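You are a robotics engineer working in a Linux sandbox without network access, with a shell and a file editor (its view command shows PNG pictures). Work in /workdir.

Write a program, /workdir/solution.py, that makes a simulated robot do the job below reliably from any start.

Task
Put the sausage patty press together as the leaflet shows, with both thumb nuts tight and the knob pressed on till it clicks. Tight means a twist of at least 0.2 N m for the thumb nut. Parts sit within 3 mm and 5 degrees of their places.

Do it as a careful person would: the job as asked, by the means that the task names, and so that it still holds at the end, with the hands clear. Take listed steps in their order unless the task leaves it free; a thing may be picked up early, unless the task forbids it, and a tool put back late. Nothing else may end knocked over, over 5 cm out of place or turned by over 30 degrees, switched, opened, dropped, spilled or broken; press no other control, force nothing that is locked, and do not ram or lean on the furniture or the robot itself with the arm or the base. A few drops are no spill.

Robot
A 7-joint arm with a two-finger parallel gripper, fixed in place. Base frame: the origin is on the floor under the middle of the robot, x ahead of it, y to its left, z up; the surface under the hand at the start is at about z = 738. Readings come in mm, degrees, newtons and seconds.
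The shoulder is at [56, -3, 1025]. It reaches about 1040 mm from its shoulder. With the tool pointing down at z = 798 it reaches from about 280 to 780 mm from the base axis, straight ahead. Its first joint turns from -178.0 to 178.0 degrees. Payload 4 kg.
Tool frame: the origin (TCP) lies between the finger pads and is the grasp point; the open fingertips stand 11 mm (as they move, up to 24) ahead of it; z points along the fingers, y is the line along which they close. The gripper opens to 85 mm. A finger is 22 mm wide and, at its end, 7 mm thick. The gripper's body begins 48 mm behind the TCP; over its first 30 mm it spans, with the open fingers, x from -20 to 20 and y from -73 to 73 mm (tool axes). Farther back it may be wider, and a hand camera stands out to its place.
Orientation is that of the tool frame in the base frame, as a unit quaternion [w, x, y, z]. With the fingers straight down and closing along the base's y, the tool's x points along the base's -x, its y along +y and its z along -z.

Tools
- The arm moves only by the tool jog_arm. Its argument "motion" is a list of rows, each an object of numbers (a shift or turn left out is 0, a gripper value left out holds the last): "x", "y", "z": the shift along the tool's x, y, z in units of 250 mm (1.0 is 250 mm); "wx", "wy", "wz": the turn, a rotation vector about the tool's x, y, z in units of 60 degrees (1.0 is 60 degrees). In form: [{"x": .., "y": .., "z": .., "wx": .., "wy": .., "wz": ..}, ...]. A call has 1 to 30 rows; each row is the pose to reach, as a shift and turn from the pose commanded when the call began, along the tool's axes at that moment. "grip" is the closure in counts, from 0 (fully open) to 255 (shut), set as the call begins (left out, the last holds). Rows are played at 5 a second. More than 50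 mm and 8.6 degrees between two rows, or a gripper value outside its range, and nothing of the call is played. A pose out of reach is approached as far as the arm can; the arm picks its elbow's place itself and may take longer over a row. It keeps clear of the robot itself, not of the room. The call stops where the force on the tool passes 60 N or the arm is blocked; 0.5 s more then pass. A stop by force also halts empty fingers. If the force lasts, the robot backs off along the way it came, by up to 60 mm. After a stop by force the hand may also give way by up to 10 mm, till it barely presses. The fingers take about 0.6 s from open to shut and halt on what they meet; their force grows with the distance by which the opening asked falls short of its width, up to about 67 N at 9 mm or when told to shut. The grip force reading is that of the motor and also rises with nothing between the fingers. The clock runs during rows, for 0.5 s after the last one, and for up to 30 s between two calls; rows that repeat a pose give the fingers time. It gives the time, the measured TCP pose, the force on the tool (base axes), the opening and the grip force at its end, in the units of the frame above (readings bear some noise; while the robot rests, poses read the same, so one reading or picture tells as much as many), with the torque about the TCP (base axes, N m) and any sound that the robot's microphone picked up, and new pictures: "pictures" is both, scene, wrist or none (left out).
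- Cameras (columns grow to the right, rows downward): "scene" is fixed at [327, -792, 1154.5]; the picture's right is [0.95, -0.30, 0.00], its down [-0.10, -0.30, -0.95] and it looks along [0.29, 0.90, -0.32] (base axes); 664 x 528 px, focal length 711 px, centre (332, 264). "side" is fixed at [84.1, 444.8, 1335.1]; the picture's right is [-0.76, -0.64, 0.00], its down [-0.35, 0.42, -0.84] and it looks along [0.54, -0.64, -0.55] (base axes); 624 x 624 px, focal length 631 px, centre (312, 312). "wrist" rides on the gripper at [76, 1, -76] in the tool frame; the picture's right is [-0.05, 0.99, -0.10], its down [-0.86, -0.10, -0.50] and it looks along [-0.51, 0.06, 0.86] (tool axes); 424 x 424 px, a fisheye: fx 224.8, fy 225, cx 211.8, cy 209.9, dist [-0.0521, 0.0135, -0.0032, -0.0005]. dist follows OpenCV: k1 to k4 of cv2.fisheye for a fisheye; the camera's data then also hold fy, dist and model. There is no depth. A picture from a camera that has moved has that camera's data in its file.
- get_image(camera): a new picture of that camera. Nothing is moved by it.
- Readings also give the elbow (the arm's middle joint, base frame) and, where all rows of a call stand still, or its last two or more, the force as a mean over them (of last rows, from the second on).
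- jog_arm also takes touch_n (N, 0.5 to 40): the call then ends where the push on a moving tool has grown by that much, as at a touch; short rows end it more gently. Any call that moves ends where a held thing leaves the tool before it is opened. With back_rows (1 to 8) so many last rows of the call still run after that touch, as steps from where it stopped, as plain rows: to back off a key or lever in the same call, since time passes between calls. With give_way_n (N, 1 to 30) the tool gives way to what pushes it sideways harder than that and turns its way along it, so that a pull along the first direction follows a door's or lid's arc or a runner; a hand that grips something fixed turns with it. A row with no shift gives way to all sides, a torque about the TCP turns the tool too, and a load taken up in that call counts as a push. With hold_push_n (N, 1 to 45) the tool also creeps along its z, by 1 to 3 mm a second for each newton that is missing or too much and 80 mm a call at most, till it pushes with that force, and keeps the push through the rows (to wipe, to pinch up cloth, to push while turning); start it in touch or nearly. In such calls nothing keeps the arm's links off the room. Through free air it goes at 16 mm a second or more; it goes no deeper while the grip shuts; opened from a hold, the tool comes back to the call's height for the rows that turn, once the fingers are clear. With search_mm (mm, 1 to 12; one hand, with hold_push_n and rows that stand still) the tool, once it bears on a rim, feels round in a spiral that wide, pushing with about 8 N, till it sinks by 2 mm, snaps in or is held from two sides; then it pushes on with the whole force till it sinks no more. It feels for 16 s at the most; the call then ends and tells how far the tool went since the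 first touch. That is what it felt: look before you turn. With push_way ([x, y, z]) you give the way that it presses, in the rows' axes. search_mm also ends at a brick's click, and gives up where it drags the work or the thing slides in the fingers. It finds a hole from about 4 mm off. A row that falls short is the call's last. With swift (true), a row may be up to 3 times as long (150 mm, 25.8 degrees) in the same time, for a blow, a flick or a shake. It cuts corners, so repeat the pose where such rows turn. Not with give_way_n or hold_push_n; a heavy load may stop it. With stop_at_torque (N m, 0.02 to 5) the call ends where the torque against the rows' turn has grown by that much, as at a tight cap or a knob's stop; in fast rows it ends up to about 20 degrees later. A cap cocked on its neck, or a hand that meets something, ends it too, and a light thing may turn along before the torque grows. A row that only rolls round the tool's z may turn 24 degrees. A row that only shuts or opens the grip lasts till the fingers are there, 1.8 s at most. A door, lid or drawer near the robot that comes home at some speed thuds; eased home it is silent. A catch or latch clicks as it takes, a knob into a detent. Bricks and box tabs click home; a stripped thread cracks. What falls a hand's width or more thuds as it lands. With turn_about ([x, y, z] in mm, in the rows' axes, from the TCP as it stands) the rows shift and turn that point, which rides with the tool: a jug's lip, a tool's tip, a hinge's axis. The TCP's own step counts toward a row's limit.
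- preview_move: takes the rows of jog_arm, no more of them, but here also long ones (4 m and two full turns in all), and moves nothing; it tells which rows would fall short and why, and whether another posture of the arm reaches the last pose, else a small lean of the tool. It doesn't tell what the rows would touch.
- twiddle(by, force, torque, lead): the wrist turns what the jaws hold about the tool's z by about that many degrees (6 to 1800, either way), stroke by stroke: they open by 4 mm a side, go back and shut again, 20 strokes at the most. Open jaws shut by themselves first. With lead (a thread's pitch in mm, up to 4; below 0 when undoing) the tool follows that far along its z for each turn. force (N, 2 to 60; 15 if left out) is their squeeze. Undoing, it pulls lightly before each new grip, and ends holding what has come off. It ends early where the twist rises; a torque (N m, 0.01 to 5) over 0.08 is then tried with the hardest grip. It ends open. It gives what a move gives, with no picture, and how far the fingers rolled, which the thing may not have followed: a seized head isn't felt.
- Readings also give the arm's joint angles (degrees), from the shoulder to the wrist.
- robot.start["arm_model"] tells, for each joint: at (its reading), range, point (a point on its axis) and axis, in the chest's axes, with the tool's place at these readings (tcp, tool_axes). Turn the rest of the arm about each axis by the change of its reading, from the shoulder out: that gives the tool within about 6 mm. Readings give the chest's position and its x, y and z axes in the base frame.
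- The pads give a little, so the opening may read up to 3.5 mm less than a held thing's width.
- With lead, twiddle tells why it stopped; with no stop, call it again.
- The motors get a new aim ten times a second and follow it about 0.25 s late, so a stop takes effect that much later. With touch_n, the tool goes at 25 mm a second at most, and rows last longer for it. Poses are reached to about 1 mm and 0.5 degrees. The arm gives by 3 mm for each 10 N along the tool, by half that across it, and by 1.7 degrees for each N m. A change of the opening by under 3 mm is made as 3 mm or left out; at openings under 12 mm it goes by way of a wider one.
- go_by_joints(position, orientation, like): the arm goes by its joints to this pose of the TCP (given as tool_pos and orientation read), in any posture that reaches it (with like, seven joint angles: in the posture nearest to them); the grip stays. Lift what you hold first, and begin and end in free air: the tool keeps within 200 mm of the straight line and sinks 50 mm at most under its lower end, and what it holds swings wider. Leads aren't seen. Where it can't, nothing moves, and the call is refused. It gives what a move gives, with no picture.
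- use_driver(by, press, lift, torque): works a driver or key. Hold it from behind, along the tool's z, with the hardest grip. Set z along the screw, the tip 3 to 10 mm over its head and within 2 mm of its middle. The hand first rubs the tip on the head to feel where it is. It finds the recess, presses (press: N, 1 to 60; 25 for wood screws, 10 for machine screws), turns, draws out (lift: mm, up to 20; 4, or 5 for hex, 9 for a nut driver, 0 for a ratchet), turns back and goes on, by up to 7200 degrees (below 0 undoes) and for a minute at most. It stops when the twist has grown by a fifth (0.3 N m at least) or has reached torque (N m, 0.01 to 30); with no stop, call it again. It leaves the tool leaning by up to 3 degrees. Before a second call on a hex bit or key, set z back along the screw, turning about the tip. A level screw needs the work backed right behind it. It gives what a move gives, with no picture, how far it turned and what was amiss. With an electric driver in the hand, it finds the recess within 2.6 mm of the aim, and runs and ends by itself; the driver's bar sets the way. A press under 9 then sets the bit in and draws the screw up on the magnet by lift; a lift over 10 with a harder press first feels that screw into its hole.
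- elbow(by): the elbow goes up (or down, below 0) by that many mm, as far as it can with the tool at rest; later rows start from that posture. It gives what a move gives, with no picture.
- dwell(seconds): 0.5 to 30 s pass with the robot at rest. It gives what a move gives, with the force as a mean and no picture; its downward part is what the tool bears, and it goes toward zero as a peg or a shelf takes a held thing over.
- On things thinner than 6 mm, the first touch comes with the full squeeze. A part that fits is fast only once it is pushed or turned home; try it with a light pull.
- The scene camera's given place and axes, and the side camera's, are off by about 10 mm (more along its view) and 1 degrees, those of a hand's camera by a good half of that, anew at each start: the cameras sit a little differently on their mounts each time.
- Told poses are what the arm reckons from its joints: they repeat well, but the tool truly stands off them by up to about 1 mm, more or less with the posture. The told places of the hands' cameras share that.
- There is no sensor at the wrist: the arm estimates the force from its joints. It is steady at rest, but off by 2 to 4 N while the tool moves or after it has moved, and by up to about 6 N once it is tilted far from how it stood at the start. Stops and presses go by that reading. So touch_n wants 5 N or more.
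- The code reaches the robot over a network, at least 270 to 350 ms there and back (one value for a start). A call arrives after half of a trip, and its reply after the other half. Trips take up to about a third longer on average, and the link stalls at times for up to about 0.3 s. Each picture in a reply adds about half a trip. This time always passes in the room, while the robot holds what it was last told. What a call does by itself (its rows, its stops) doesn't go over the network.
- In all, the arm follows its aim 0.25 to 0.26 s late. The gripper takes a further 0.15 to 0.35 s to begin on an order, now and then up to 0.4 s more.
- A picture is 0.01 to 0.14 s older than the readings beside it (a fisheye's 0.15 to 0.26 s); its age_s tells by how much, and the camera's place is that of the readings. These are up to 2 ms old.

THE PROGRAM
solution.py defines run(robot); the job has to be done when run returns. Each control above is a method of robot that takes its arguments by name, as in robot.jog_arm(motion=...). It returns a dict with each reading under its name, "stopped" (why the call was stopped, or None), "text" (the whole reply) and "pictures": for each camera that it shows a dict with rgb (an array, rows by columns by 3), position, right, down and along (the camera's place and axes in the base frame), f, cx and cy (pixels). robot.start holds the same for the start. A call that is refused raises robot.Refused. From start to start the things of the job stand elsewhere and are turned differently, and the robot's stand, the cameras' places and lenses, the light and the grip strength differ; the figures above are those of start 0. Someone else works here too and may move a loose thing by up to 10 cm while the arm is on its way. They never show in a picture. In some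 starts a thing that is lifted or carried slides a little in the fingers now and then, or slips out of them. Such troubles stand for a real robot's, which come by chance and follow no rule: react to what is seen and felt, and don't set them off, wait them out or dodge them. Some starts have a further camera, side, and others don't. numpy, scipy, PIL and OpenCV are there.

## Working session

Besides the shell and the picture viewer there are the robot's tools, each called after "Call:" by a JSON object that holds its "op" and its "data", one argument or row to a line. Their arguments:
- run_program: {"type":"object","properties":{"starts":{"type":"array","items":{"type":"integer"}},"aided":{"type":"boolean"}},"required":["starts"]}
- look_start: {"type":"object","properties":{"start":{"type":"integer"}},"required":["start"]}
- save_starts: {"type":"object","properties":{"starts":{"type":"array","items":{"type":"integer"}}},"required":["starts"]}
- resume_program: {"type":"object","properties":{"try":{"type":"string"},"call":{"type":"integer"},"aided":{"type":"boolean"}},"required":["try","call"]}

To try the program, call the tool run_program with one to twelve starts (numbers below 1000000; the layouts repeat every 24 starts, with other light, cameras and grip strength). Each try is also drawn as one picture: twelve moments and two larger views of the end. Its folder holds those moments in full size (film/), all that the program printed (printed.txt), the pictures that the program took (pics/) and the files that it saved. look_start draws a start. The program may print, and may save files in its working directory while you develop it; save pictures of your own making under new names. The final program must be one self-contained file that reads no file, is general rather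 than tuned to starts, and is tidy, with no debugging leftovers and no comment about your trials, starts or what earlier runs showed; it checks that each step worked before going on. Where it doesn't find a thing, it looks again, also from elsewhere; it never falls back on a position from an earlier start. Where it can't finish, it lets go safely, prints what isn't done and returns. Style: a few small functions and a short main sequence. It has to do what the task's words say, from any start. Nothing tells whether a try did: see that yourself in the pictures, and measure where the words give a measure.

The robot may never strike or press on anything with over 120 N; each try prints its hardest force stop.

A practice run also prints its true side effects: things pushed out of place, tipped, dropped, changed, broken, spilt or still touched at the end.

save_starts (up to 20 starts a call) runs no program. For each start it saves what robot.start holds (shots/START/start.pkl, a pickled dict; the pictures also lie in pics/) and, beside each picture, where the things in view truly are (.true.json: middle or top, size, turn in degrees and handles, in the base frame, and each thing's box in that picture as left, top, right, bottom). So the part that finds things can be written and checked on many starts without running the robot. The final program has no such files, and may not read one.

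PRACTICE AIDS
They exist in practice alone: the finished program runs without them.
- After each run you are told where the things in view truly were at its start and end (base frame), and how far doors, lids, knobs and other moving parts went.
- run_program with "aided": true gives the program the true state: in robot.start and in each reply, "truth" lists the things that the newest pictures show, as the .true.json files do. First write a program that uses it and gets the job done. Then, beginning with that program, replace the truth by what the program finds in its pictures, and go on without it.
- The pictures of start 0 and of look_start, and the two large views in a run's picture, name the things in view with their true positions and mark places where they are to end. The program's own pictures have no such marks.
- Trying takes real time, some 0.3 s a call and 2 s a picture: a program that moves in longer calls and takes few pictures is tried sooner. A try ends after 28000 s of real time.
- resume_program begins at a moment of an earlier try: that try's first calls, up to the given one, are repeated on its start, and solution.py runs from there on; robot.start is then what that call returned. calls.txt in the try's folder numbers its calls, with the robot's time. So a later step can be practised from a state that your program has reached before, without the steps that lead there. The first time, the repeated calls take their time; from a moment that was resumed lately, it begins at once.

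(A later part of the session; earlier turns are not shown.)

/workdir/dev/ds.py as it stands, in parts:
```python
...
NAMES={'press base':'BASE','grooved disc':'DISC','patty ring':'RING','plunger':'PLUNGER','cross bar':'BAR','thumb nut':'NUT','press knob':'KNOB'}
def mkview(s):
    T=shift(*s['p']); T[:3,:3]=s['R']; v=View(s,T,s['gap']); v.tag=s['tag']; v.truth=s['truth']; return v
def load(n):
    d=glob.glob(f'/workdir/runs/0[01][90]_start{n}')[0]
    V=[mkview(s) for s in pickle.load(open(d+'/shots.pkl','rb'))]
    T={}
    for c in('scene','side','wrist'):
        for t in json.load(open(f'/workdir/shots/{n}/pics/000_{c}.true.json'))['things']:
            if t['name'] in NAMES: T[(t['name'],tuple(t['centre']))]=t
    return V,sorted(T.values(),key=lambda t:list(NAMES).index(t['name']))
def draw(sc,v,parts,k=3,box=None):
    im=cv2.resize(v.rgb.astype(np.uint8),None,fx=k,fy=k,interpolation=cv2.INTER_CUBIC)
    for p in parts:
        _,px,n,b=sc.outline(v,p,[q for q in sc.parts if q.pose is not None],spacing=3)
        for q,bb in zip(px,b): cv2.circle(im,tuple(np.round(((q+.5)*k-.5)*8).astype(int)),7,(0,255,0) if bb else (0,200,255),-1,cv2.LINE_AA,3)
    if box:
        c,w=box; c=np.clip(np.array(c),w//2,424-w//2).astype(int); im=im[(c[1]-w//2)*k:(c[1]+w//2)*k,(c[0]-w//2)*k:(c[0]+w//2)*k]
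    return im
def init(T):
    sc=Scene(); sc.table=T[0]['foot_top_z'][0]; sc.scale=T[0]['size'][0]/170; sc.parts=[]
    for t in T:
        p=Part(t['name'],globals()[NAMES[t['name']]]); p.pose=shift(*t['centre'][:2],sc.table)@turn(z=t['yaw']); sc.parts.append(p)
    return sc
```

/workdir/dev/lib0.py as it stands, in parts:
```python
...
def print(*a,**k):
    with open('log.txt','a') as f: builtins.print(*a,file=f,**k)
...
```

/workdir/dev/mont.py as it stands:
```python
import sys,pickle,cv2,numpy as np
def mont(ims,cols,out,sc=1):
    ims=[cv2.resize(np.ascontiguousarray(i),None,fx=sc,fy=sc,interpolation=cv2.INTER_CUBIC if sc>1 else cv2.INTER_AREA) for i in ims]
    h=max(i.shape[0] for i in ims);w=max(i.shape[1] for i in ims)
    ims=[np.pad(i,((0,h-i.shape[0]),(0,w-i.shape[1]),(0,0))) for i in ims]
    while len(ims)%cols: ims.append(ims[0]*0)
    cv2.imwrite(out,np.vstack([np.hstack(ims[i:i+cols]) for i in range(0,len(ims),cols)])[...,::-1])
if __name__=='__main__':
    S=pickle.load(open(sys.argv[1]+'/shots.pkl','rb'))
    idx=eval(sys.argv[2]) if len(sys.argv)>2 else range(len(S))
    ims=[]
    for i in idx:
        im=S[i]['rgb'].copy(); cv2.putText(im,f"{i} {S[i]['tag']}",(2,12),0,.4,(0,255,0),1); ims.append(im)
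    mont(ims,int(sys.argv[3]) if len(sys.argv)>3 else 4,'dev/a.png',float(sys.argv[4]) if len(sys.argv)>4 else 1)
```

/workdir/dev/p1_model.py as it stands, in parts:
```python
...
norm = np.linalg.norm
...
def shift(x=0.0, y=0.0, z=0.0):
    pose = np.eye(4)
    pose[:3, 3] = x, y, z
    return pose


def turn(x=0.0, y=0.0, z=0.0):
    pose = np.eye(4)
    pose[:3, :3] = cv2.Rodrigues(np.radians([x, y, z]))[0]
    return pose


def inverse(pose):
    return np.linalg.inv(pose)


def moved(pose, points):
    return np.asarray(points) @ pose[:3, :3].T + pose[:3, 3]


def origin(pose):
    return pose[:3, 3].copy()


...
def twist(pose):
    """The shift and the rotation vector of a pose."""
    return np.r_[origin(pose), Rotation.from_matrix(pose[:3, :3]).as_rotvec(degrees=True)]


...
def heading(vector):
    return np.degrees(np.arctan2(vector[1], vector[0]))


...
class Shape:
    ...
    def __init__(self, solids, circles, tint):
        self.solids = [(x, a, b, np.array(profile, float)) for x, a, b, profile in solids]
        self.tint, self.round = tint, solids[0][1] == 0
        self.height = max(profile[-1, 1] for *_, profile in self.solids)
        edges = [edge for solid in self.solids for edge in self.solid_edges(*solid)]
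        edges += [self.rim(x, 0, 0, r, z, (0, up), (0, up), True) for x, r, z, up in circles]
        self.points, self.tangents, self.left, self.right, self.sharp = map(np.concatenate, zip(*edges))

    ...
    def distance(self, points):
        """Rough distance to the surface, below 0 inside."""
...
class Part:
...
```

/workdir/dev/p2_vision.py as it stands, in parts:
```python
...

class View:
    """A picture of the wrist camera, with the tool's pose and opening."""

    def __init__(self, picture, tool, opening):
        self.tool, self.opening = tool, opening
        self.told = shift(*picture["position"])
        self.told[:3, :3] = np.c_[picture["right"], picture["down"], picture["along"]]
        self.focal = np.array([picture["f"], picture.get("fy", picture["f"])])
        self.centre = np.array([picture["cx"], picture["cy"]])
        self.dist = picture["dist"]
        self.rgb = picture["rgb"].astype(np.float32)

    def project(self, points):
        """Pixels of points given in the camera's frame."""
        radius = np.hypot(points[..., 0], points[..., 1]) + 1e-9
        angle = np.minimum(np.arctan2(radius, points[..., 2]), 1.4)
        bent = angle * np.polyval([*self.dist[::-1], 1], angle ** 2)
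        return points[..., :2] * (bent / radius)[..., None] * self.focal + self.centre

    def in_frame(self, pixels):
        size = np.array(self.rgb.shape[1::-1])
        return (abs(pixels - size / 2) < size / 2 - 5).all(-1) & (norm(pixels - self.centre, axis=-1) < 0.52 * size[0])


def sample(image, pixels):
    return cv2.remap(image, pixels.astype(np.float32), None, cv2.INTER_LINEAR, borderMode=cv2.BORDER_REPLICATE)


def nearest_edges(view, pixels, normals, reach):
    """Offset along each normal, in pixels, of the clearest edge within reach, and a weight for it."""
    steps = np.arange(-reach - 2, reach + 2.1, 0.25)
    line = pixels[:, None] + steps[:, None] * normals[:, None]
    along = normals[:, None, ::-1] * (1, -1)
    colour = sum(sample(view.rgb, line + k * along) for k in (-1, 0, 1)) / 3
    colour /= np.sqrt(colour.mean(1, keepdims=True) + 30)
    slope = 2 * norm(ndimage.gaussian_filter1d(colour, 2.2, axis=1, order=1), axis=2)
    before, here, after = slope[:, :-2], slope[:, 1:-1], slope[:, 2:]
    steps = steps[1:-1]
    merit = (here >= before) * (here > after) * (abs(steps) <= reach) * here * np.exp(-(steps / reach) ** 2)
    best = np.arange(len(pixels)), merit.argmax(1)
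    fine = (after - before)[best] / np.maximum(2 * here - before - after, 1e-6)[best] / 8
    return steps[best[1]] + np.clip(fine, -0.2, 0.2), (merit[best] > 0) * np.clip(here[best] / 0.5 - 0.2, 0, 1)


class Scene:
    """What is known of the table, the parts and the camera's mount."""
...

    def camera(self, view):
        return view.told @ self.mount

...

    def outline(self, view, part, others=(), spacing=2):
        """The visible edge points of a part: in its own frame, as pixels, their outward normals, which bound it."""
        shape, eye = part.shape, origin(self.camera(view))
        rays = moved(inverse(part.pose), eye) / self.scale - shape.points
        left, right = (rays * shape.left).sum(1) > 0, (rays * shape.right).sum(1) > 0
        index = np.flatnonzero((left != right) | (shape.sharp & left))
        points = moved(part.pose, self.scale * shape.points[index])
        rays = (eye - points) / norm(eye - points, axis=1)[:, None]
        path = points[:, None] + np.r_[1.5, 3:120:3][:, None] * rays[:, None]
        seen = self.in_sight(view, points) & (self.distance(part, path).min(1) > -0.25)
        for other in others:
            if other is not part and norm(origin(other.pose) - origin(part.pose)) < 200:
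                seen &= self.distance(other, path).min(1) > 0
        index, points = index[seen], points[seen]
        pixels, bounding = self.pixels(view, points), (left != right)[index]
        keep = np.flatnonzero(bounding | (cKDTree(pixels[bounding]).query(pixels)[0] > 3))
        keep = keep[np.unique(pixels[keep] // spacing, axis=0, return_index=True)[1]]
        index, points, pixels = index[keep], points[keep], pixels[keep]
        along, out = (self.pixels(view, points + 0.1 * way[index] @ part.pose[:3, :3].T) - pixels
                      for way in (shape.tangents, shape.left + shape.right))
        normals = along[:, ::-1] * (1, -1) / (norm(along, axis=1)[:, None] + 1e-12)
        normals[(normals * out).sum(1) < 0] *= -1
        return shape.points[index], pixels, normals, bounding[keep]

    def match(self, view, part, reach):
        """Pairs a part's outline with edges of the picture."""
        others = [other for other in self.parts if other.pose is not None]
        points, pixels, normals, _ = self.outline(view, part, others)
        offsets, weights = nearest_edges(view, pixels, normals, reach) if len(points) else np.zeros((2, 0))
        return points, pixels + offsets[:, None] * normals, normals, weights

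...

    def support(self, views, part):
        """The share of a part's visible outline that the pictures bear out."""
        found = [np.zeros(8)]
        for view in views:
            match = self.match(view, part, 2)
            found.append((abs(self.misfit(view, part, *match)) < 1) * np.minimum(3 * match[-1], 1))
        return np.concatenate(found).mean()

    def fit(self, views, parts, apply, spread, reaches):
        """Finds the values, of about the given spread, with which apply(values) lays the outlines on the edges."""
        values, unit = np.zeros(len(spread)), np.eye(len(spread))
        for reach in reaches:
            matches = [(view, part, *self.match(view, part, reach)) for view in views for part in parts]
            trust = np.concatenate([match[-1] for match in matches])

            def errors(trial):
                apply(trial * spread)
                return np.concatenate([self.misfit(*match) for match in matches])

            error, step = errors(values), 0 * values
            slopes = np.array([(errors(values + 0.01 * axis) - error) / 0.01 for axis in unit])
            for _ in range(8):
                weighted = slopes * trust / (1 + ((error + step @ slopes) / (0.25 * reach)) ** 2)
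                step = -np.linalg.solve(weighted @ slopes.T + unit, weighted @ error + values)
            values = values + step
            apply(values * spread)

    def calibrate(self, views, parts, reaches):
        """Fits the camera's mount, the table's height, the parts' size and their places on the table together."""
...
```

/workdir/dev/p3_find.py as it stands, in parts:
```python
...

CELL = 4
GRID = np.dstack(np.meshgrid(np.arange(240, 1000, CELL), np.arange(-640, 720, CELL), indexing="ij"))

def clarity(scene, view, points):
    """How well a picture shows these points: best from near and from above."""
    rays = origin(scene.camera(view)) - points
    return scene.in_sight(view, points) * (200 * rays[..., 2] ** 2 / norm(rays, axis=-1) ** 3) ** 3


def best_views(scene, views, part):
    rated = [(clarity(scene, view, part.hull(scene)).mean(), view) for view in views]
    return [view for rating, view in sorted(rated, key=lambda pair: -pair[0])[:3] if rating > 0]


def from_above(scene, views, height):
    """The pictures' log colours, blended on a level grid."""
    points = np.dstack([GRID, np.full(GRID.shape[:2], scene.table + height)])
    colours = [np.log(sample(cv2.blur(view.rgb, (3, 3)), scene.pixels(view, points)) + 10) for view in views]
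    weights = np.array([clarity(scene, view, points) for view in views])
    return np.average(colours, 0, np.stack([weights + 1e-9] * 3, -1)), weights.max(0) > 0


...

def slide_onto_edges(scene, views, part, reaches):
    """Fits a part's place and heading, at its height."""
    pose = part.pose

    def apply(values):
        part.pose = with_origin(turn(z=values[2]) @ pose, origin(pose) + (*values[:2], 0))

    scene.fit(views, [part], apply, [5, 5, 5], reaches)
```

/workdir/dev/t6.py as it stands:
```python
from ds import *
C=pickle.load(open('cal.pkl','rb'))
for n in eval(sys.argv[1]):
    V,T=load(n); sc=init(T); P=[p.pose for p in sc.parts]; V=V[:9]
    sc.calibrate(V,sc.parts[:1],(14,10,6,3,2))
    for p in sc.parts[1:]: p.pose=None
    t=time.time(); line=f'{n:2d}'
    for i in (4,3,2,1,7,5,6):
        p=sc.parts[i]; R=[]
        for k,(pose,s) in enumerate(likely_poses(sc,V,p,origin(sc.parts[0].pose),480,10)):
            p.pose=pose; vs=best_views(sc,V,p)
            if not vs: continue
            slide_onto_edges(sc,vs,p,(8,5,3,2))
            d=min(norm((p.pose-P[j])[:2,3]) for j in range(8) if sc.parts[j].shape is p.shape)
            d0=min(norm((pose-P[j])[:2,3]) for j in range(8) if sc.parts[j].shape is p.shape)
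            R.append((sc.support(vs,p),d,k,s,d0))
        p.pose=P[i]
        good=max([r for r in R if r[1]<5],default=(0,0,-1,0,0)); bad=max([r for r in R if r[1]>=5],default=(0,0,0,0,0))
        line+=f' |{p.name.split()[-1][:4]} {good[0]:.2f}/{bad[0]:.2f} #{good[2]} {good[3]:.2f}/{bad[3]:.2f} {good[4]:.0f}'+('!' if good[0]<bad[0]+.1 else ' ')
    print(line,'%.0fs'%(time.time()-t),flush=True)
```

```bash
cd /workdir/dev && python3 - <<'E'
s=open('p2_vision.py').read()
s=s.replace('''        self.rgb = picture["rgb"].astype(np.float32)
''','''        self.rgb = picture["rgb"].astype(np.float32)
        self.edges = edge_directions(self.rgb)
''')
s=s.replace('''def nearest_edges(''','''def edge_directions(rgb):
    """Cosine and sine of twice the direction across each edge, fading out where it is faint."""
    smooth = cv2.GaussianBlur(np.sqrt(rgb + 30), (0, 0), 0.7)
    slope = (cv2.Scharr(smooth, -1, 1, 0) + 1j * cv2.Scharr(smooth, -1, 0, 1)) / 32
    doubled = (slope ** 2).sum(2) / ((abs(slope) ** 2).sum(2) + FAINT ** 2)
    return np.dstack([doubled.real, doubled.imag])


def nearest_edges(''')
a=s.index('    def support('); b=s.index('    def fit(')
s=s[:a]+'''    def support(self, views, part, offsets=np.zeros((1, 3))):
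        """How well the pictures bear out a part's outline, from about 0 to 1, with the part shifted by each offset."""
        votes = [np.zeros((len(offsets), 8))]
        for view in views:
            points, _, normals = self.outline(view, part)
            if len(points):
                pixels = self.pixels(view, moved(part.pose, self.scale * points) + offsets[:, None])
                votes.append((sample(view.edges, pixels) @ (1, 1j) * (normals @ (1, -1j)) ** 2).real)
        return np.hstack(votes).mean(1)

'''+s[b:]
s=s.replace('''    def outline(self, view, part, others=(), spacing=2):
        """The visible edge points of a part: in its own frame, as pixels, their outward normals, which bound it."""''','''    def outline(self, view, part):
        """The visible edge points of a part in its own frame, their pixels and their normals in the picture."""''')
s=s.replace('''        for other in others:
            if other is not part and norm(origin(other.pose) - origin(part.pose)) < 200:''','''        for other in self.others(part):
            if norm(origin(other.pose) - origin(part.pose)) < 200:''')
s=s.replace("pixels[keep] // spacing","pixels[keep] // 2")
a=s.index('        along, out = (self.pixels'); b=s.index('    def match(')
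s=s[:a]+'''        along = self.pixels(view, points + 0.1 * shape.tangents[index] @ part.pose[:3, :3].T) - pixels
        return shape.points[index], pixels, along[:, ::-1] * (1, -1) / (norm(along, axis=1)[:, None] + 1e-12)

'''+s[b:]
s=s.replace('''        others = [other for other in self.parts if other.pose is not None]
        points, pixels, normals, _ = self.outline(view, part, others)''','''        points, pixels, normals = self.outline(view, part)''')
s=s.replace('''    def camera(self, view):''','''    def others(self, part=None):
        return [other for other in self.parts if other is not part and other.pose is not None]

    def camera(self, view):''')
s=s.replace('class View:','FAINT = 0.2\n\n\nclass View:')
open('p2_vision.py','w').write(s)
s=open('p3_find.py').read()
s+='''

def settle(scene, views, part, reach):
    """Moves a part, by up to reach, to where the pictures show it; gives their support."""
    steps = np.arange(-reach, reach + 1, 1.5)
    offsets = np.array([(x, y, 0) for x in steps for y in steps])
    part.pose = shift(*offsets[scene.support(views, part, offsets).argmax()]) @ part.pose
    slide_onto_edges(scene, views, part, (2, 1.5) if part.shape.round else (6, 3, 1.5))
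    return scene.support(views, part)[0]
'''
open('p3_find.py','w').write(s)
s=open('ds.py').read()
s=s.replace("_,px,n,b=sc.outline(v,p,[q for q in sc.parts if q.pose is not None],spacing=3)","_,px,n=sc.outline(v,p); b=np.ones(len(px))")
open('ds.py','w').write(s)
s=open('t6.py').read()
s=s.replace("slide_onto_edges(sc,vs,p,(8,5,3,2))","su=settle(sc,vs,p,15)").replace("sc.support(vs,p)","su").replace("480,10","600,14").replace("C=pickle","FAINT=float(sys.argv[2]);C=pickle").replace(" {good[3]:.2f}/{bad[3]:.2f} {good[4]:.0f}","")
open('t6.py','w').write(s)
E
export OMP_NUM_THREADS=1 OPENBLAS_NUM_THREADS=1; python3 t6.py "range(12)" .2 > o1.txt 2>&1 & python3 t6.py "range(12,24)" .2 > o2.txt 2>&1; wait; cat o1.txt o2.txt
```

```text
 0 |bar 0.85/0.61 #0  |plun 0.71/0.40 #6  |ring 0.81/0.43 #2  |disc 0.86/0.48 #4  |knob 0.90/0.52 #0  |nut 0.90/0.38 #0  |nut 0.88/0.38 #0  5s
 1 |bar 0.85/0.39 #0  |plun 0.00/0.17 #-1! |ring 0.81/0.43 #1  |disc 0.00/0.47 #-1! |knob 0.88/0.49 #0  |nut 0.87/0.53 #0  |nut 0.60/0.53 #0! 5s
 2 |bar 0.89/0.56 #0  |plun 0.67/0.40 #8  |ring 0.82/0.38 #0  |disc 0.80/0.43 #5  |knob 0.90/0.54 #0  |nut 0.87/0.35 #0  |nut 0.87/0.35 #0  5s
 3 |bar 0.89/0.51 #0  |plun 0.69/0.44 #5  |ring 0.77/0.47 #1  |disc 0.84/0.44 #4  |knob 0.92/0.43 #0  |nut 0.88/0.58 #0  |nut 0.79/0.58 #0  5s
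 4 |bar 0.90/0.49 #0  |plun 0.65/0.35 #4  |ring 0.81/0.28 #2  |disc 0.71/0.55 #5  |knob 0.92/0.48 #0  |nut 0.84/0.44 #1  |nut 0.83/0.44 #0  5s
 5 |bar 0.92/0.48 #0  |plun 0.70/0.52 #4  |ring 0.67/0.49 #1  |disc 0.91/0.51 #3  |knob 0.89/0.43 #0  |nut 0.88/0.27 #0  |nut 0.88/0.34 #0  5s
 6 |bar 0.91/0.57 #0  |plun 0.73/0.43 #2  |ring 0.83/0.43 #0  |disc 0.87/0.44 #2  |knob 0.87/0.43 #0  |nut 0.86/0.37 #2  |nut 0.86/0.37 #1  5s
 7 |bar 0.91/0.53 #0  |plun 0.65/0.45 #4  |ring 0.65/0.42 #1  |disc 0.91/0.31 #3  |knob 0.82/0.34 #0  |nut 0.86/0.43 #0  |nut 0.86/0.43 #0  5s
 8 |bar 0.86/0.56 #0  |plun 0.58/0.41 #5  |ring 0.78/0.35 #1  |disc 0.91/0.41 #2  |knob 0.73/0.46 #0  |nut 0.86/0.41 #2  |nut 0.00/0.41 #-1! 6s
 9 |bar 0.81/0.54 #0  |plun 0.66/0.44 #7  |ring 0.72/0.48 #0  |disc 0.87/0.51 #4  |knob 0.84/0.51 #0  |nut 0.77/0.36 #0  |nut 0.71/0.36 #0  5s
10 |bar 0.82/0.39 #0  |plun 0.56/0.34 #4  |ring 0.70/0.53 #1  |disc 0.67/0.52 #3  |knob 0.87/0.46 #0  |nut 0.81/0.23 #0  |nut 0.78/0.23 #0  6s
11 |bar 0.83/0.80 #0! |plun 0.44/0.46 #1! |ring 0.68/0.51 #4  |disc 0.90/0.53 #0  |knob 0.89/0.35 #0  |nut 0.72/0.41 #1  |nut 0.72/0.41 #0  5s
12 |bar 0.90/0.66 #0  |plun 0.74/0.35 #8  |ring 0.70/0.43 #3  |disc 0.70/0.37 #8  |knob 0.88/0.51 #0  |nut 0.71/0.37 #0  |nut 0.60/0.37 #2  4s
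13 |bar 0.88/0.55 #0  |plun 0.71/0.60 #7  |ring 0.66/0.33 #5  |disc 0.89/0.51 #8  |knob 0.86/0.37 #2  |nut 0.82/0.47 #1  |nut 0.81/0.47 #0  5s
14 |bar 0.91/0.39 #0  |plun 0.73/0.34 #6  |ring 0.80/0.34 #0  |disc 0.90/0.42 #3  |knob 0.86/0.37 #0  |nut 0.88/0.29 #0  |nut 0.88/0.30 #0  5s
15 |bar 0.88/0.52 #0  |plun 0.00/0.23 #-1! |ring 0.77/0.35 #3  |disc 0.00/0.38 #-1! |knob 0.92/0.49 #1  |nut 0.88/0.25 #1  |nut 0.88/0.25 #0  5s
16 |bar 0.87/0.48 #0  |plun 0.72/0.39 #1  |ring 0.79/0.41 #0  |disc 0.78/0.45 #1  |knob 0.90/0.52 #0  |nut 0.88/0.36 #0  |nut 0.84/0.36 #0  5s
17 |bar 0.85/0.54 #0  |plun 0.74/0.46 #5  |ring 0.83/0.29 #1  |disc 0.89/0.45 #4  |knob 0.83/0.40 #0  |nut 0.86/0.31 #1  |nut 0.86/0.31 #0  5s
18 |bar 0.91/0.59 #1  |plun 0.56/0.40 #6  |ring 0.82/0.51 #0  |disc 0.84/0.39 #5  |knob 0.90/0.46 #0  |nut 0.85/0.31 #3  |nut 0.85/0.31 #2  5s
19 |bar 0.90/0.46 #0  |plun 0.59/0.43 #0  |ring 0.70/0.39 #2  |disc 0.81/0.55 #0  |knob 0.77/0.37 #0  |nut 0.81/0.32 #1  |nut 0.81/0.32 #0  6s
20 |bar 0.89/0.63 #0  |plun 0.67/0.40 #5  |ring 0.78/0.33 #5  |disc 0.82/0.46 #4  |knob 0.89/0.44 #1  |nut 0.86/0.36 #2  |nut 0.86/0.36 #2  5s
21 |bar 0.84/0.54 #0  |plun 0.66/0.56 #1! |ring 0.71/0.42 #2  |disc 0.89/0.47 #0  |knob 0.90/0.35 #0  |nut 0.82/0.33 #1  |nut 0.82/0.33 #0  5s
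22 |bar 0.90/0.57 #0  |plun 0.62/0.42 #3  |ring 0.71/0.45 #3  |disc 0.85/0.38 #3  |knob 0.85/0.38 #2  |nut 0.74/0.30 #2  |nut 0.74/0.30 #1  5s
23 |bar 0.85/0.62 #0  |plun 0.62/0.45 #4  |ring 0.69/0.45 #0  |disc 0.85/0.39 #3  |knob 0.83/0.41 #0  |nut 0.82/0.36 #0  |nut 0.82/0.36 #0  4s
```

```bash
cd /workdir/dev && python3 - <<'E'
from ds import *
D=[]
for n in range(24):
    T={}
    for c in('scene','side','wrist'):
        for t in json.load(open(f'/workdir/shots/{n}/pics/000_{c}.true.json'))['things']:
            if t['name'] in NAMES: T[(t['name'],tuple(t['centre']))]=t
    T=sorted(T.values(),key=lambda t:list(NAMES).index(t['name']))
    c=np.array([t['centre'][:2] for t in T]); print(n,' '.join('%4d,%4d'%tuple(x) for x in c),'yaw',round(T[0]['yaw']),round(T[4]['yaw']),'maxd',int(norm(c-c[0],axis=1).max()),'r',int(norm(c[0]-(60,0))),int(norm(c[4]-(60,0))),int(norm(c-(60,0),axis=1).max()))
E
```

```text
0  533,  10  713,  87  731, -54  526, 171  695,-231  431,-124  565,-123  632,-111 yaw -160 3 maxd 290 r 473 675 675
1  626, 115  494,  22  763,  60  480, 179  739, -70  424, -22  539, 291  570, -49 yaw -117 34 maxd 244 r 577 682 705
2  610, 183  804, 323  577,  14  691, 373  732,  50  604, 348  471,  -6  480, 285 yaw 8 -37 maxd 239 r 579 673 811
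3  585,-101  478,-286  747,  56  582,  82  726,-164  447,-108  465, 143  629,-257 yaw -119 -121 maxd 271 r 534 685 689
4  585, 282  575, 478  478, 303  693, 444  758, 197  643,  26  467, 212  449, 118 yaw -85 97 maxd 262 r 595 725 773
5  528, 304  544, 121  535,  52  579, 459  660, 362  760, -27  654, 221  665,  92 yaw 167 -88 maxd 404 r 558 700 700
6  658, 270  777,  29  522,-105  660, 370  660,  49  559, 428  537, 116  491, 311 yaw 157 -39 maxd 398 r 656 601 717
7  552, 323  670,  60  735, 101  729, 404  472, 148  783, 248  690, 170  506, 518 yaw 45 -105 maxd 288 r 588 437 781
8  623, 203  748, 144  486, 330  490, 537  679, 380  497, 190  568, 457  595, 545 yaw -89 -100 maxd 359 r 598 726 763
9  623, 188  528, 385  616,  81  636, 388  782,  60  695,  40  748,   3  776, 251 yaw 152 123 maxd 223 r 593 724 758
10  654, 353  532, 559  455, 286  409, 521  671, 527  716, 197  572, 104  640, 179 yaw 170 104 maxd 297 r 690 806 806
11  452, 352  624, 333  712, 209  733, 481  717,  45  635, 461  496, -32  564, 236 yaw -22 128 maxd 405 r 526 658 827
12  560, -13  640, 110  712, 162  501, 132  712, -23  626, 375  564, 224  691, 240 yaw -172 -72 maxd 393 r 500 652 678
13  490, -12  552, 193  752, -15  583, 331  674,  94  696, 308  635, 225  749, 248 yaw -53 -168 maxd 380 r 430 621 732
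14  691, 215  750,  80  496, -59  576, 347  465, 106  607, 432  566, 188  684, 434 yaw -8 61 maxd 336 r 666 418 760
15  546, 141  455, 350  604, 366  465, 492  712, 309  630, 458  380,  30  711, 116 yaw 159 -91 maxd 360 r 506 721 731
16  638,-178  592,-409  738,  -2  735,-153  759,-300  530,-110  480,-431  576,-327 yaw -86 119 maxd 298 r 604 760 760
17  636, 249  819,  85  472,  79  768, 282  639,  84  738, 201  544, 266  450, 298 yaw -99 0 maxd 245 r 627 585 763
18  603, 271  659, 400  490, 365  723, 541  715, 191  591, 405  504,  90  470, 189 yaw -104 -77 maxd 295 r 606 682 855
19  561, 145  520, 276  692, 156  628, 305  759, 269  757,  48  739,  88  783, -27 yaw 131 141 maxd 280 r 521 748 748
20  538, 133  746, 261  732,-110  646, 303  737,  91  568, 241  545,  14  655, -77 yaw 149 -108 maxd 310 r 496 683 733
21  442, 368  581,  68  649, 263  767, 244  672, 413  641, 196  621, 140  533, 219 yaw -97 51 maxd 347 r 530 738 747
22  520, 100  506, 387  710,  23  729, 381  717, 178  773,  37  783, 117  527, 304 yaw 113 -82 maxd 350 r 470 680 769
23  523, 157  483,  24  673, 284  472, 329  736, 110  546, 376  544, -25  663, -48 yaw 59 71 maxd 248 r 488 684 684
```

```bash
cd /workdir/dev && python3 - <<'E'
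s=open('p3_find.py').read()
a=s.index('CELL = 4'); b=s.index('def clarity')
s=s[:a]+'''CELL = 2.5


'''+s[b:]
a=s.index('def from_above'); b=s.index('def slide_onto')
s=s[:a]+'''def level_grid(centre, radius, height, step):
    steps = np.arange(-radius, radius + 1, step)
    return np.dstack(np.meshgrid(centre[0] + steps, centre[1] + steps, height))


def from_above(scene, views, grid):
    """The pictures blended on a level grid, and the cells that any of them shows."""
    colours = [sample(view.rgb, scene.pixels(view, grid)) for view in views]
    weights = np.array([cv2.resize(clarity(scene, view, grid[2::4, 2::4]), grid.shape[:2]) for view in views])
    return np.float32(np.average(colours, 0, np.stack([weights ** 2 + 1e-12] * 3, -1))), weights.max(0) > 1e-3


def likeness(scene, part, colours):
    """For each cell of a blend, how much a patch with the part's footprint and tint stands out there."""
    corners = cv2.convexHull(np.int32(8 * (moved(part.pose, scene.scale * part.shape.points)[:, :2] / CELL + 46)))
    patch = cv2.fillConvexPoly(np.zeros((93, 93), np.uint8), corners, 1, shift=3)
    core, rim = cv2.erode(patch, None), cv2.dilate(patch, None, iterations=3) - patch
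    tint = cv2.filter2D(np.log(colours + 10) @ part.shape.tint, -1, core / core.sum() - rim / rim.sum())
    model, edges = edge_directions(np.float32(np.dstack([patch + 0.3 * core] * 3)) * 4), edge_directions(colours)
    outline = sum(cv2.filter2D(edges[..., k], -1, model[..., k]) for k in (0, 1)) / norm(model, axis=2).sum()
    return outline + TW * np.clip(tint, -0.5, 0.5)


def likely_poses(scene, views, part, near, radius, count):
    """The poses on the table where the part's likeness is highest."""
    grid = level_grid(near, radius, scene.table + part.shape.level, CELL)
    colours, allowed = from_above(scene, views, grid)
    for other in scene.others(part):
        allowed &= scene.distance(other, grid - (0, 0, part.shape.level - 8)) > 10
    poses = [turn(z=yaw) for yaw in range(0, 180, 180 if part.shape.round else 4)]
    scores = []
    for part.pose in poses:
        scores.append(likeness(scene, part, colours))
    score = np.max(scores, 0) * allowed
    peaks = np.argwhere((score == ndimage.maximum_filter(score, 11)) & (score > 0.01))
    peaks = sorted(map(tuple, peaks), key=lambda cell: -score[cell])[:count]
    return [(shift(*grid[cell][:2], scene.table) @ poses[np.argmax(scores, 0)[cell]], score[cell]) for cell in peaks]


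'''+s[b:]
open('p3_find.py','w').write(s)
s=open('p1_model.py').read()
s=s.replace("        edges = [edge for solid","        self.level = solids[0][3][-1][1] - 1\n        edges = [edge for solid")
open('p1_model.py','w').write(s)
s=open('t6.py').read()
s=s.replace("FAINT=float","TW=float").replace("600,14","500,10").replace("#{good[2]}","#{good[2]} {good[3]:.2f}/{R[-1][3]:.2f}")
open('t6.py','w').write(s)
E
export OMP_NUM_THREADS=1 OPENBLAS_NUM_THREADS=1; python3 t6.py "range(12)" .5 > o1.txt 2>&1 & python3 t6.py "range(12,24)" .5 > o2.txt 2>&1; wait; cat o1.txt o2.txt | sed 's/0\././g'
```

```text
Traceback (most recent call last):
  File "/workdir/dev/t6.py", line 10, in <module>
    for k,(pose,s) in enumerate(likely_poses(sc,V,p,origin(sc.parts[0].pose),500,10)):
                                ~~~~~~~~~~~~^^^^^^^^^^^^^^^^^^^^^^^^^^^^^^^^^^^^^^^^
  File "/workdir/dev/p3_find.py", line 51, in likely_poses
    scores.append(likeness(scene, part, colours))
                  ~~~~~~~~^^^^^^^^^^^^^^^^^^^^^^
  File "/workdir/dev/p3_find.py", line 39, in likeness
    return outline + TW * np.clip(tint, -.5, .5)
                     ^^
NameError: name 'TW' is not defined
Traceback (most recent call last):
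  File "/workdir/dev/t6.py", line 10, in <module>
    for k,(pose,s) in enumerate(likely_poses(sc,V,p,origin(sc.parts[0].pose),500,10)):
                                ~~~~~~~~~~~~^^^^^^^^^^^^^^^^^^^^^^^^^^^^^^^^^^^^^^^^
  File "/workdir/dev/p3_find.py", line 51, in likely_poses
    scores.append(likeness(scene, part, colours))
                  ~~~~~~~~^^^^^^^^^^^^^^^^^^^^^^
  File "/workdir/dev/p3_find.py", line 39, in likeness
    return outline + TW * np.clip(tint, -.5, .5)
                     ^^
NameError: name 'TW' is not defined
```

```bash
cd /workdir/dev && sed -i 's/outline + TW \*/outline + 0.5 */' p3_find.py
export OMP_NUM_THREADS=1 OPENBLAS_NUM_THREADS=1; python3 t6.py "range(12)" .5 > o1.txt 2>&1 & python3 t6.py "range(12,24)" .5 > o2.txt 2>&1; wait; cat o1.txt o2.txt | sed 's/0\././g'
```

```text
 0 |bar .85/.61 #0 1.11/.54  |plun .72/.44 #3 .78/.58  |ring .81/.46 #2 1.02/.55  |disc .86/.83 #0 1.12/.57! |knob .93/.50 #0 1.13/.57  |nut .90/.41 #1 1.18/.49  |nut .88/.41 #0 1.18/.48  5s
 1 |bar .85/.40 #0 1.11/.55  |plun .53/.25 #3 .65/.48  |ring .81/.51 #3 .92/.39  |disc .53/.45 #2 .64/.44! |knob .88/.42 #0 1.11/.50  |nut .87/.49 #0 1.16/.54  |nut .62/.49 #0 1.10/.52  5s
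 2 |bar .89/.56 #0 1.10/.53  |plun .67/.40 #1 .96/.58  |ring .82/.46 #0 1.11/.62  |disc .80/.67 #0 1.12/.54  |knob .90/.45 #0 1.05/.54  |nut .87/.46 #0 1.17/.52  |nut .87/.46 #0 1.17/.49  5s
 3 |bar .89/.61 #0 1.17/.54  |plun .68/.52 #2 .86/.57  |ring .77/.47 #0 1.07/.55  |disc .84/.86 #0 1.09/.54! |knob .92/.49 #0 1.12/.62  |nut .88/.46 #1 1.17/.55  |nut .79/.46 #0 1.17/.53  5s
 4 |bar .90/.46 #0 1.10/.58  |plun .65/.51 #5 .93/.66  |ring .81/.46 #0 1.09/.52  |disc .71/.89 #0 1.10/.65! |knob .91/.48 #0 1.13/.59  |nut .84/.42 #0 1.14/.45  |nut .83/.42 #0 1.13/.44  5s
 5 |bar .92/.53 #0 1.15/.52  |plun .71/.51 #4 .80/.60  |ring .67/.50 #2 .94/.48  |disc .91/.91 #0 1.09/.58! |knob .89/.51 #0 .99/.51  |nut .88/.37 #0 1.13/.47  |nut .88/.37 #0 1.13/.46  5s
 6 |bar .91/.49 #0 1.12/.57  |plun .73/.42 #4 .88/.52  |ring .82/.42 #0 1.11/.49  |disc .87/.73 #0 1.16/.46  |knob .87/.44 #0 .99/.53  |nut .86/.42 #0 .98/.52  |nut .86/.42 #0 .98/.48  5s
 7 |bar .91/.53 #0 1.14/.55  |plun .65/.51 #1 .98/.66  |ring .65/.42 #0 1.00/.47  |disc .91/.90 #0 1.16/.59! |knob .82/.45 #0 .91/.66  |nut .86/.39 #0 1.08/.48  |nut .86/.39 #0 1.08/.46  6s
 8 |bar .86/.55 #0 1.08/.63  |plun .58/.41 #2 .82/.60  |ring .78/.48 #0 1.02/.52  |disc .91/.61 #0 1.12/.51  |knob .73/.47 #0 1.04/.58  |nut .86/.49 #0 1.08/.52  |nut .56/.49 #0 1.00/.52! 5s
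 9 |bar .81/.56 #0 1.05/.50  |plun .66/.44 #1 .97/.53  |ring .73/.49 #2 .95/.53  |disc .87/.68 #0 1.12/.51  |knob .83/.49 #0 1.01/.55  |nut .77/.46 #0 .97/.48  |nut .71/.46 #0 .86/.48  5s
10 |bar .82/.50 #0 .94/.52  |plun .55/.38 #6 .77/.54  |ring .70/.53 #2 .99/.48  |disc .67/.66 #0 1.13/.50! |knob .87/.42 #0 1.07/.51  |nut .81/.41 #1 1.09/.54  |nut .78/.41 #0 1.16/.54  6s
11 |bar .83/.52 #0 1.12/.56  |plun .44/.46 #3 .74/.46! |ring .68/.50 #0 1.07/.53  |disc .90/.73 #0 1.15/.45  |knob .89/.38 #0 1.05/.51  |nut .72/.36 #0 1.14/.43  |nut .72/.36 #0 1.14/.42  6s
12 |bar .90/.66 #0 1.13/.56  |plun .74/.49 #2 .81/.61  |ring .69/.42 #0 .92/.53  |disc .70/.89 #0 1.04/.62! |knob .88/.51 #0 1.08/.57  |nut .71/.53 #0 1.12/.54  |nut .60/.53 #0 .94/.43! 6s
13 |bar .88/.64 #0 1.09/.58  |plun .71/.60 #1 1.08/.55  |ring .67/.45 #0 .98/.49  |disc .88/.78 #0 1.17/.53  |knob .86/.46 #0 1.04/.53  |nut .82/.44 #1 1.07/.52  |nut .81/.44 #0 1.09/.47  5s
14 |bar .91/.48 #0 1.11/.56  |plun .73/.39 #1 1.04/.59  |ring .80/.46 #0 1.06/.49  |disc .90/.81 #0 1.17/.55! |knob .85/.64 #0 .99/.57  |nut .88/.44 #0 1.15/.52  |nut .88/.44 #0 1.15/.51  5s
15 |bar .88/.55 #0 1.10/.52  |plun .57/.52 #7 .64/.60! |ring .77/.47 #0 1.08/.52  |disc .82/.63 #0 1.10/.51  |knob .92/.49 #0 1.12/.56  |nut .88/.48 #1 1.09/.49  |nut .88/.48 #0 1.09/.49  5s
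16 |bar .87/.52 #0 1.10/.56  |plun .72/.44 #3 .79/.56  |ring .79/.46 #0 1.08/.54  |disc .78/.76 #0 1.08/.51! |knob .90/.53 #0 1.11/.55  |nut .88/.43 #1 1.13/.52  |nut .83/.43 #0 1.15/.52  5s
17 |bar .85/.53 #0 1.10/.55  |plun .74/.46 #4 .81/.62  |ring .83/.49 #0 1.12/.59  |disc .89/.69 #0 1.12/.57  |knob .83/.42 #0 .99/.52  |nut .87/.42 #0 1.15/.53  |nut .87/.42 #0 1.15/.52  5s
18 |bar .91/.58 #0 1.11/.57  |plun .56/.40 #6 .81/.62  |ring .82/.49 #0 .95/.52  |disc .84/.63 #0 1.09/.53  |knob .90/.45 #0 1.02/.49  |nut .85/.49 #0 1.07/.50  |nut .85/.49 #0 1.07/.50  6s
19 |bar .90/.37 #0 1.11/.47  |plun .59/.49 #1 .91/.45  |ring .70/.45 #0 1.03/.50  |disc .81/.56 #0 1.09/.42  |knob .81/.52 #0 1.04/.51  |nut .81/.49 #1 1.03/.40  |nut .81/.49 #0 1.03/.39  5s
20 |bar .89/.48 #0 1.07/.60  |plun .68/.42 #3 .88/.63  |ring .78/.40 #0 1.04/.48  |disc .82/.88 #0 1.10/.59! |knob .89/.41 #0 1.08/.57  |nut .86/.42 #0 1.15/.48  |nut .86/.42 #0 1.15/.47  5s
21 |bar .84/.54 #0 1.07/.50  |plun .65/.56 #2 .96/.49! |ring .71/.43 #0 1.05/.45  |disc .89/.88 #0 1.16/.45! |knob .90/.48 #0 1.09/.52  |nut .82/.39 #0 .99/.45  |nut .82/.39 #0 .99/.42  5s
22 |bar .90/.57 #0 1.06/.50  |plun .61/.58 #1 .99/.61! |ring .71/.47 #0 1.05/.51  |disc .85/.88 #0 1.14/.58! |knob .85/.48 #0 1.05/.52  |nut .74/.45 #4 .65/.46  |nut .74/.45 #4 .65/.44  5s
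23 |bar .85/.62 #0 1.03/.49  |plun .62/.45 #1 .92/.50  |ring .69/.42 #0 .99/.43  |disc .85/.65 #0 1.03/.44  |knob .83/.37 #0 1.02/.51  |nut .82/.45 #0 1.14/.52  |nut .82/.45 #0 1.14/.51  5s
```

```bash
cd /workdir/dev && cat > t7.py <<'E'
from ds import *
C=pickle.load(open('cal.pkl','rb'))
for n in eval(sys.argv[1]):
    V,T=load(n); tr=init(T); sc=Scene(); b=Part('base',BASE); sc.parts=[b]; t=time.time(); R=[]
    for pose,s in likely_poses(sc,V[:5],b,np.array([600,50]),600,3):
        sc=Scene(); b=Part('base',BASE); sc.parts=[b]; b.pose=pose; vs=best_views(sc,V[:5],b)
        sc.calibrate(vs,[b],(10,8,5,3,2))
        R.append((sc.support(vs,b)[0],s,norm((b.pose-tr.parts[0].pose)[:2,3]),sc))
    sc=max(R,key=lambda r:r[0]+r[1])[3]; b=sc.parts[0]; e0=sc.table-tr.table; s0=sc.scale-tr.scale
    sc.calibrate(V[:9],[b],(14,10,6,3,2,1.5))
    print(n,' '.join('%.2f %.2f %4.0f |'%r[:3] for r in R),'z0 %.0f s0 %.3f'%(e0,s0),'final',(b.pose-tr.parts[0].pose)[:3,3],'%.3f sup %.2f'%(sc.scale-tr.scale,sc.support(V[5:9],b)[0]),twist(inverse(C[n][0])@sc.mount),'%.0fs'%(time.time()-t))
E
export OMP_NUM_THREADS=1 OPENBLAS_NUM_THREADS=1; python3 t7.py "range(12)" .5 > o1.txt 2>&1 & python3 t7.py "range(12,24)" .5 > o2.txt 2>&1; wait; cat o1.txt o2.txt | sed 's/\b0\././g; s/  */ /g'
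```

```text
0 .76 1.02 9 | .33 .58 311 | .16 .58 419 | z0 -9 s0 -.001 final [.73 .36 .94] .002 sup .76 [ .33 -.22 -.5 -.05 -.03 -.03] 4s
1 .74 1.08 4 | .29 .62 460 | .24 .57 542 | z0 -4 s0 -.006 final [.65 .2 1.49] -.004 sup .76 [ .51 .1 -.17 .03 -.08 -.04] 4s
2 .78 1.12 9 | .39 .62 326 | .32 .59 322 | z0 4 s0 -.002 final [-1.22 .87 .02] -.000 sup .77 [ .13 .31 -.02 .04 . -.02] 4s
3 .82 1.12 8 | .59 .90 278 | .58 .74 264 | z0 -2 s0 -.004 final [-.28 -.76 2.84] -.007 sup .81 [-.07 .31 .66 .07 .04 .1 ] 4s
4 .79 1.02 4 | .36 .67 378 | .29 .58 338 | z0 10 s0 -.005 final [-.24 .38 .78] -.004 sup .77 [ .07 -.36 .36 -. -.03 -.01] 4s
5 .72 1.03 3 | .56 .78 378 | .56 .69 353 | z0 -3 s0 -.004 final [ .61 -.55 1.11] -.000 sup .76 [-.24 -.27 -.1 -.03 .04 .01] 4s
6 .70 1.04 9 | .28 .64 511 | .38 .60 429 | z0 4 s0 -.001 final [ .39 -.81 1.05] -.000 sup .75 [ .11 -.1 .05 -.04 -.02 -.01] 4s
7 .77 1.06 5 | .41 .84 384 | .44 .77 357 | z0 -1 s0 -.006 final [-.19 .59 1.52] -.005 sup .76 [ .05 .53 -.33 .1 .01 .03] 4s
8 .78 1.11 5 | .41 .77 761 | .41 .65 267 | z0 -4 s0 -.009 final [ .37 -.21 -.56] -.006 sup .76 [-.36 .44 1.01 .12 .04 .02] 4s
9 .73 1.01 5 | .44 .65 439 | .31 .53 382 | z0 10 s0 -.004 final [ .52 -1.34 1.98] -.001 sup .75 [-.06 .28 -.36 .02 .02 -.03] 4s
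10 .67 .97 3 | .61 .84 223 | .54 .67 192 | z0 1 s0 -.014 final [-1.15 .17 1.84] -.006 sup .72 [ .78 .13 -.61 -.02 -.16 .09] 4s
11 .70 .99 5 | .40 .69 511 | .28 .61 485 | z0 -2 s0 -.011 final [.31 .67 .02] -.002 sup .76 [ .01 -.55 -.15 -.09 . -.05] 4s
12 .75 1.04 5 | .43 .63 228 | .37 .59 287 | z0 -8 s0 -.003 final [-.23 .49 .72] -.003 sup .74 [ .13 -.9 -.22 -.12 .01 -.05] 4s
13 .81 1.08 7 | .43 .64 231 | .35 .53 277 | z0 3 s0 -.000 final [-.35 -.01 1.4 ] -.000 sup .80 [-.09 -.6 -.06 -.15 .01 .01] 4s
14 .76 1.03 1 | .44 .64 326 | .28 .57 278 | z0 -1 s0 -.006 final [.05 .49 .44] -.003 sup .78 [ .06 .11 .38 .04 -. .03] 4s
15 .77 1.06 9 | .31 .91 327 | .35 .79 324 | z0 -4 s0 -.004 final [-.21 .75 .74] -.003 sup .77 [-. -.62 -.17 -.1 .02 .05] 4s
16 .76 1.06 6 | .39 .71 363 | .11 .60 835 | z0 2 s0 -.015 final [.34 .37 1.96] -.009 sup .78 [ .07 .69 .72 .09 -.02 -.01] 4s
17 .77 1.00 5 | .42 .61 341 | .31 .55 382 | z0 3 s0 -.001 final [.42 .14 1.56] -.000 sup .76 [ .23 .08 .09 .02 -.05 .02] 4s
18 .77 1.06 4 | .41 .58 306 | .33 .56 167 | z0 -6 s0 -.005 final [-.34 -.09 .97] -.004 sup .78 [ .12 .06 .3 .02 -.02 -.02] 4s
19 .74 1.09 5 | .47 .51 273 | .16 .47 48 | z0 5 s0 -.006 final [ .41 -.25 .91] -.000 sup .77 [-.06 .19 .28 .05 . .04] 4s
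20 .77 1.09 6 | .40 .68 390 | .31 .62 352 | z0 -0 s0 -.006 final [-1. 1.36 .85] -.004 sup .79 [ .28 .08 -.12 -.01 -.05 .01] 4s
21 .78 1.08 11 | .67 .60 511 | .37 .59 587 | z0 -3 s0 -.006 final [.1 .24 .79] -.004 sup .76 [-.06 -.42 . -.07 .04 -.02] 4s
22 .78 1.00 11 | .35 .63 471 | .28 .61 465 | z0 8 s0 -.007 final [-.15 -.22 .85] -.006 sup .75 [-.03 . .04 -.03 .02 -.02] 4s
23 .68 1.03 3 | .36 .69 412 | .30 .67 410 | z0 1 s0 -.005 final [ .27 -.09 .91] -.004 sup .69 [ .32 .22 .15 .05 -.04 .03] 4s
```

```bash
cd /workdir/dev
python3 - <<'E'
from ds import *
for n in (0,5,10,19,101):
    s=pickle.load(open(f'/workdir/shots/{n}/start.pkl','rb')); m=s['arm_model']
    c=s['pictures']['wrist']; T=shift(*s['tool_pos']); T[:3,:3]=Rotation.from_quat(s['orientation'],scalar_first=True).as_matrix()
    print(s['chest position'],s['tool_pos'],s['joint angles'],m['joints'][0]['point'],moved(inverse(T),c['position']))
print(m)
E=[]
def wrist_angles(pose):
    w=moved(pose,(0,0,-309.5))-(60,0,1025); d=norm(w)
    dip=np.degrees(np.arccos(np.clip((d*d+314**2-421**2)/(2*d*314),-1,1))-np.arcsin(w[2]/d))
    f=turn(z=heading(w))@turn(y=90+dip)
    return d,Rotation.from_matrix((inverse(f)@pose@turn(z=180))[:3,:3]).as_euler('ZYZ',degrees=True)
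for s in pickle.load(open('/workdir/runs/009_start3/shots.pkl','rb'))[3:12]:
    print(wrist_angles(mkview(s).tool),s['joints'])
C=pickle.load(open('cal.pkl','rb'))
for n in range(24):
    v=load(n)[0][0]; E.append(origin(inverse(v.tool)@v.told@C[n][0]))
print(np.min(E,0),np.max(E,0))
E
```

```text
Traceback (most recent call last):
  File "<stdin>", line 5, in <module>
KeyError: 'joints'
```

```bash
cd /workdir/dev && python3 - <<'E'
from ds import *
for n in (0,5,10,19,101):
    s=pickle.load(open(f'/workdir/shots/{n}/start.pkl','rb')); m=s['arm_model']
    c=s['pictures']['wrist']; T=shift(*s['tool_pos']); T[:3,:3]=Rotation.from_quat(s['orientation'],scalar_first=True).as_matrix()
    print(s['chest position'],s['tool_pos'],s['joint angles'],moved(inverse(T),c['position']))
print(m)
E=[]
def wrist_angles(pose):
    w=moved(pose,(0,0,-309.5))-(60,0,1025); d=norm(w)
    dip=np.degrees(np.arccos(np.clip((d*d+314**2-421**2)/(2*d*314),-1,1))-np.arcsin(w[2]/d))
    f=turn(z=heading(w))@turn(y=90+dip)
    return d,Rotation.from_matrix((inverse(f)@pose@turn(z=180))[:3,:3]).as_euler('ZYZ',degrees=True)
for s in pickle.load(open('/workdir/runs/009_start3/shots.pkl','rb'))[3:12]:
    print(wrist_angles(mkview(s).tool),s['joints'])
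C=pickle.load(open('cal.pkl','rb'))
for n in range(24):
    v=load(n)[0][0]; E.append(origin(inverse(v.tool)@v.told@C[n][0]))
print(np.min(E,0),np.max(E,0))
E
```

```text
[-0.1, 0.0, 1024.7] [319.0, -311.3, 1050.0] [-49.4, 13.6, 1.2, 90.1, -0.3, 76.3, -129.3] [ 76.7   1.4 -75.9]
[-0.0, -0.1, 1024.7] [411.6, 106.3, 1060.1] [-37.6, 25.1, -78.9, 93.2, 24.8, 82.4, 136.3] [ 82.9  -0.8 -78.4]
[-0.0, 0.1, 1025.0] [358.4, 294.2, 1015.5] [38.6, 17.3, -7.9, 91.8, 2.5, 71.2, 133.3] [ 79.36  -2.54 -76.74]
[0.2, -0.1, 1024.7] [454.8, 67.5, 1036.9] [-34.0, 25.2, -64.3, 91.1, 23.1, 78.3, 147.1] [ 83.2   -1.77 -79.1 ]
[0.1, 0.0, 1024.7] [351.7, 270.0, 1013.1] [36.5, 14.5, -7.8, 96.1, 2.1, 69.6, 135.2] [ 79.3   0.8 -78.9]
{'at': [36.53, 14.53, -7.78, 96.08, 2.07, 69.56, 135.2], 'range': [[-175.0, 175.0], [-126.0, 126.0], [-175.0, 175.0], [2.0, 145.0], [-175.0, 175.0], [-117.0, 117.0], [-175.0, 175.0]], 'point': [[60.0, 0.0, -128.4], [63.2, -4.3, 0.0], [109.4, 22.0, 203.6], [147.4, 58.0, 407.5], [281.5, 200.1, 334.8], [351.8, 270.2, 297.8], [351.6, 270.3, 130.3]], 'axis': [[0.0, 0.0, 1.0], [-0.5952, 0.8036, 0.0], [-0.2017, -0.1494, -0.968], [-0.6951, 0.7181, 0.034], [-0.6648, -0.66, 0.3498], [-0.7045, 0.7097, 0.0002], [0.0005, 0.0002, 1.0]], 'slides': [False, False, False, False, False, False, False], 'tcp': [351.6, 270.2, -11.7], 'tool_axes': [[-1.0, 0.0001, 0.0005], [0.0001, 1.0, -0.0002], [-0.0005, -0.0002, -1.0]]}
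(np.float64(567.7486430814239), array([-6.46, 69.66, 38.39])) [31.5, 23.0, -7.8, 79.8, 9.9, 69.9, -40.9]
(np.float64(687.0907091344484), array([-7.82, 87.02, 51.86])) [49.5, 44.7, -6.5, 41.7, 12.7, 87.6, -53.7]
(np.float64(375.8041428809871), array([-167.06,    1.18,  167.25])) [-10.0, 25.4, 1.4, 120.6, 25.1, -1.1, -25.3]
(np.float64(561.8198174535585), array([  -0.12,   59.9 , -120.13])) [-41.1, 54.6, -63.1, 79.9, 49.0, 74.9, 85.0]
(np.float64(611.2713193939617), array([ 0.11, 76.08,  0.07])) [-27.5, 50.3, -35.3, 67.4, 25.0, 79.7, -17.2]
(np.float64(607.5146699323714), array([-12.43,  76.74, 130.61])) [-4.5, 43.5, -0.9, 69.2, 13.0, 77.0, -130.8]
(np.float64(534.3094334325345), array([-0.04, 56.6 ,  0.18])) [-53.0, 39.6, -31.1, 87.1, 22.5, 59.6, -18.2]
(np.float64(513.7380234382318), array([-0.2 , 44.51,  0.32])) [-50.3, 46.3, -26.5, 91.9, 25.9, 48.0, -21.1]
(np.float64(709.4053547059023), array([-0.12, 85.95,  0.35])) [-2.4, 66.1, -33.5, 29.7, 30.4, 88.4, -9.1]
[ 65.41  -9.66 -85.55] [ 87.53   9.56 -64.65]
```

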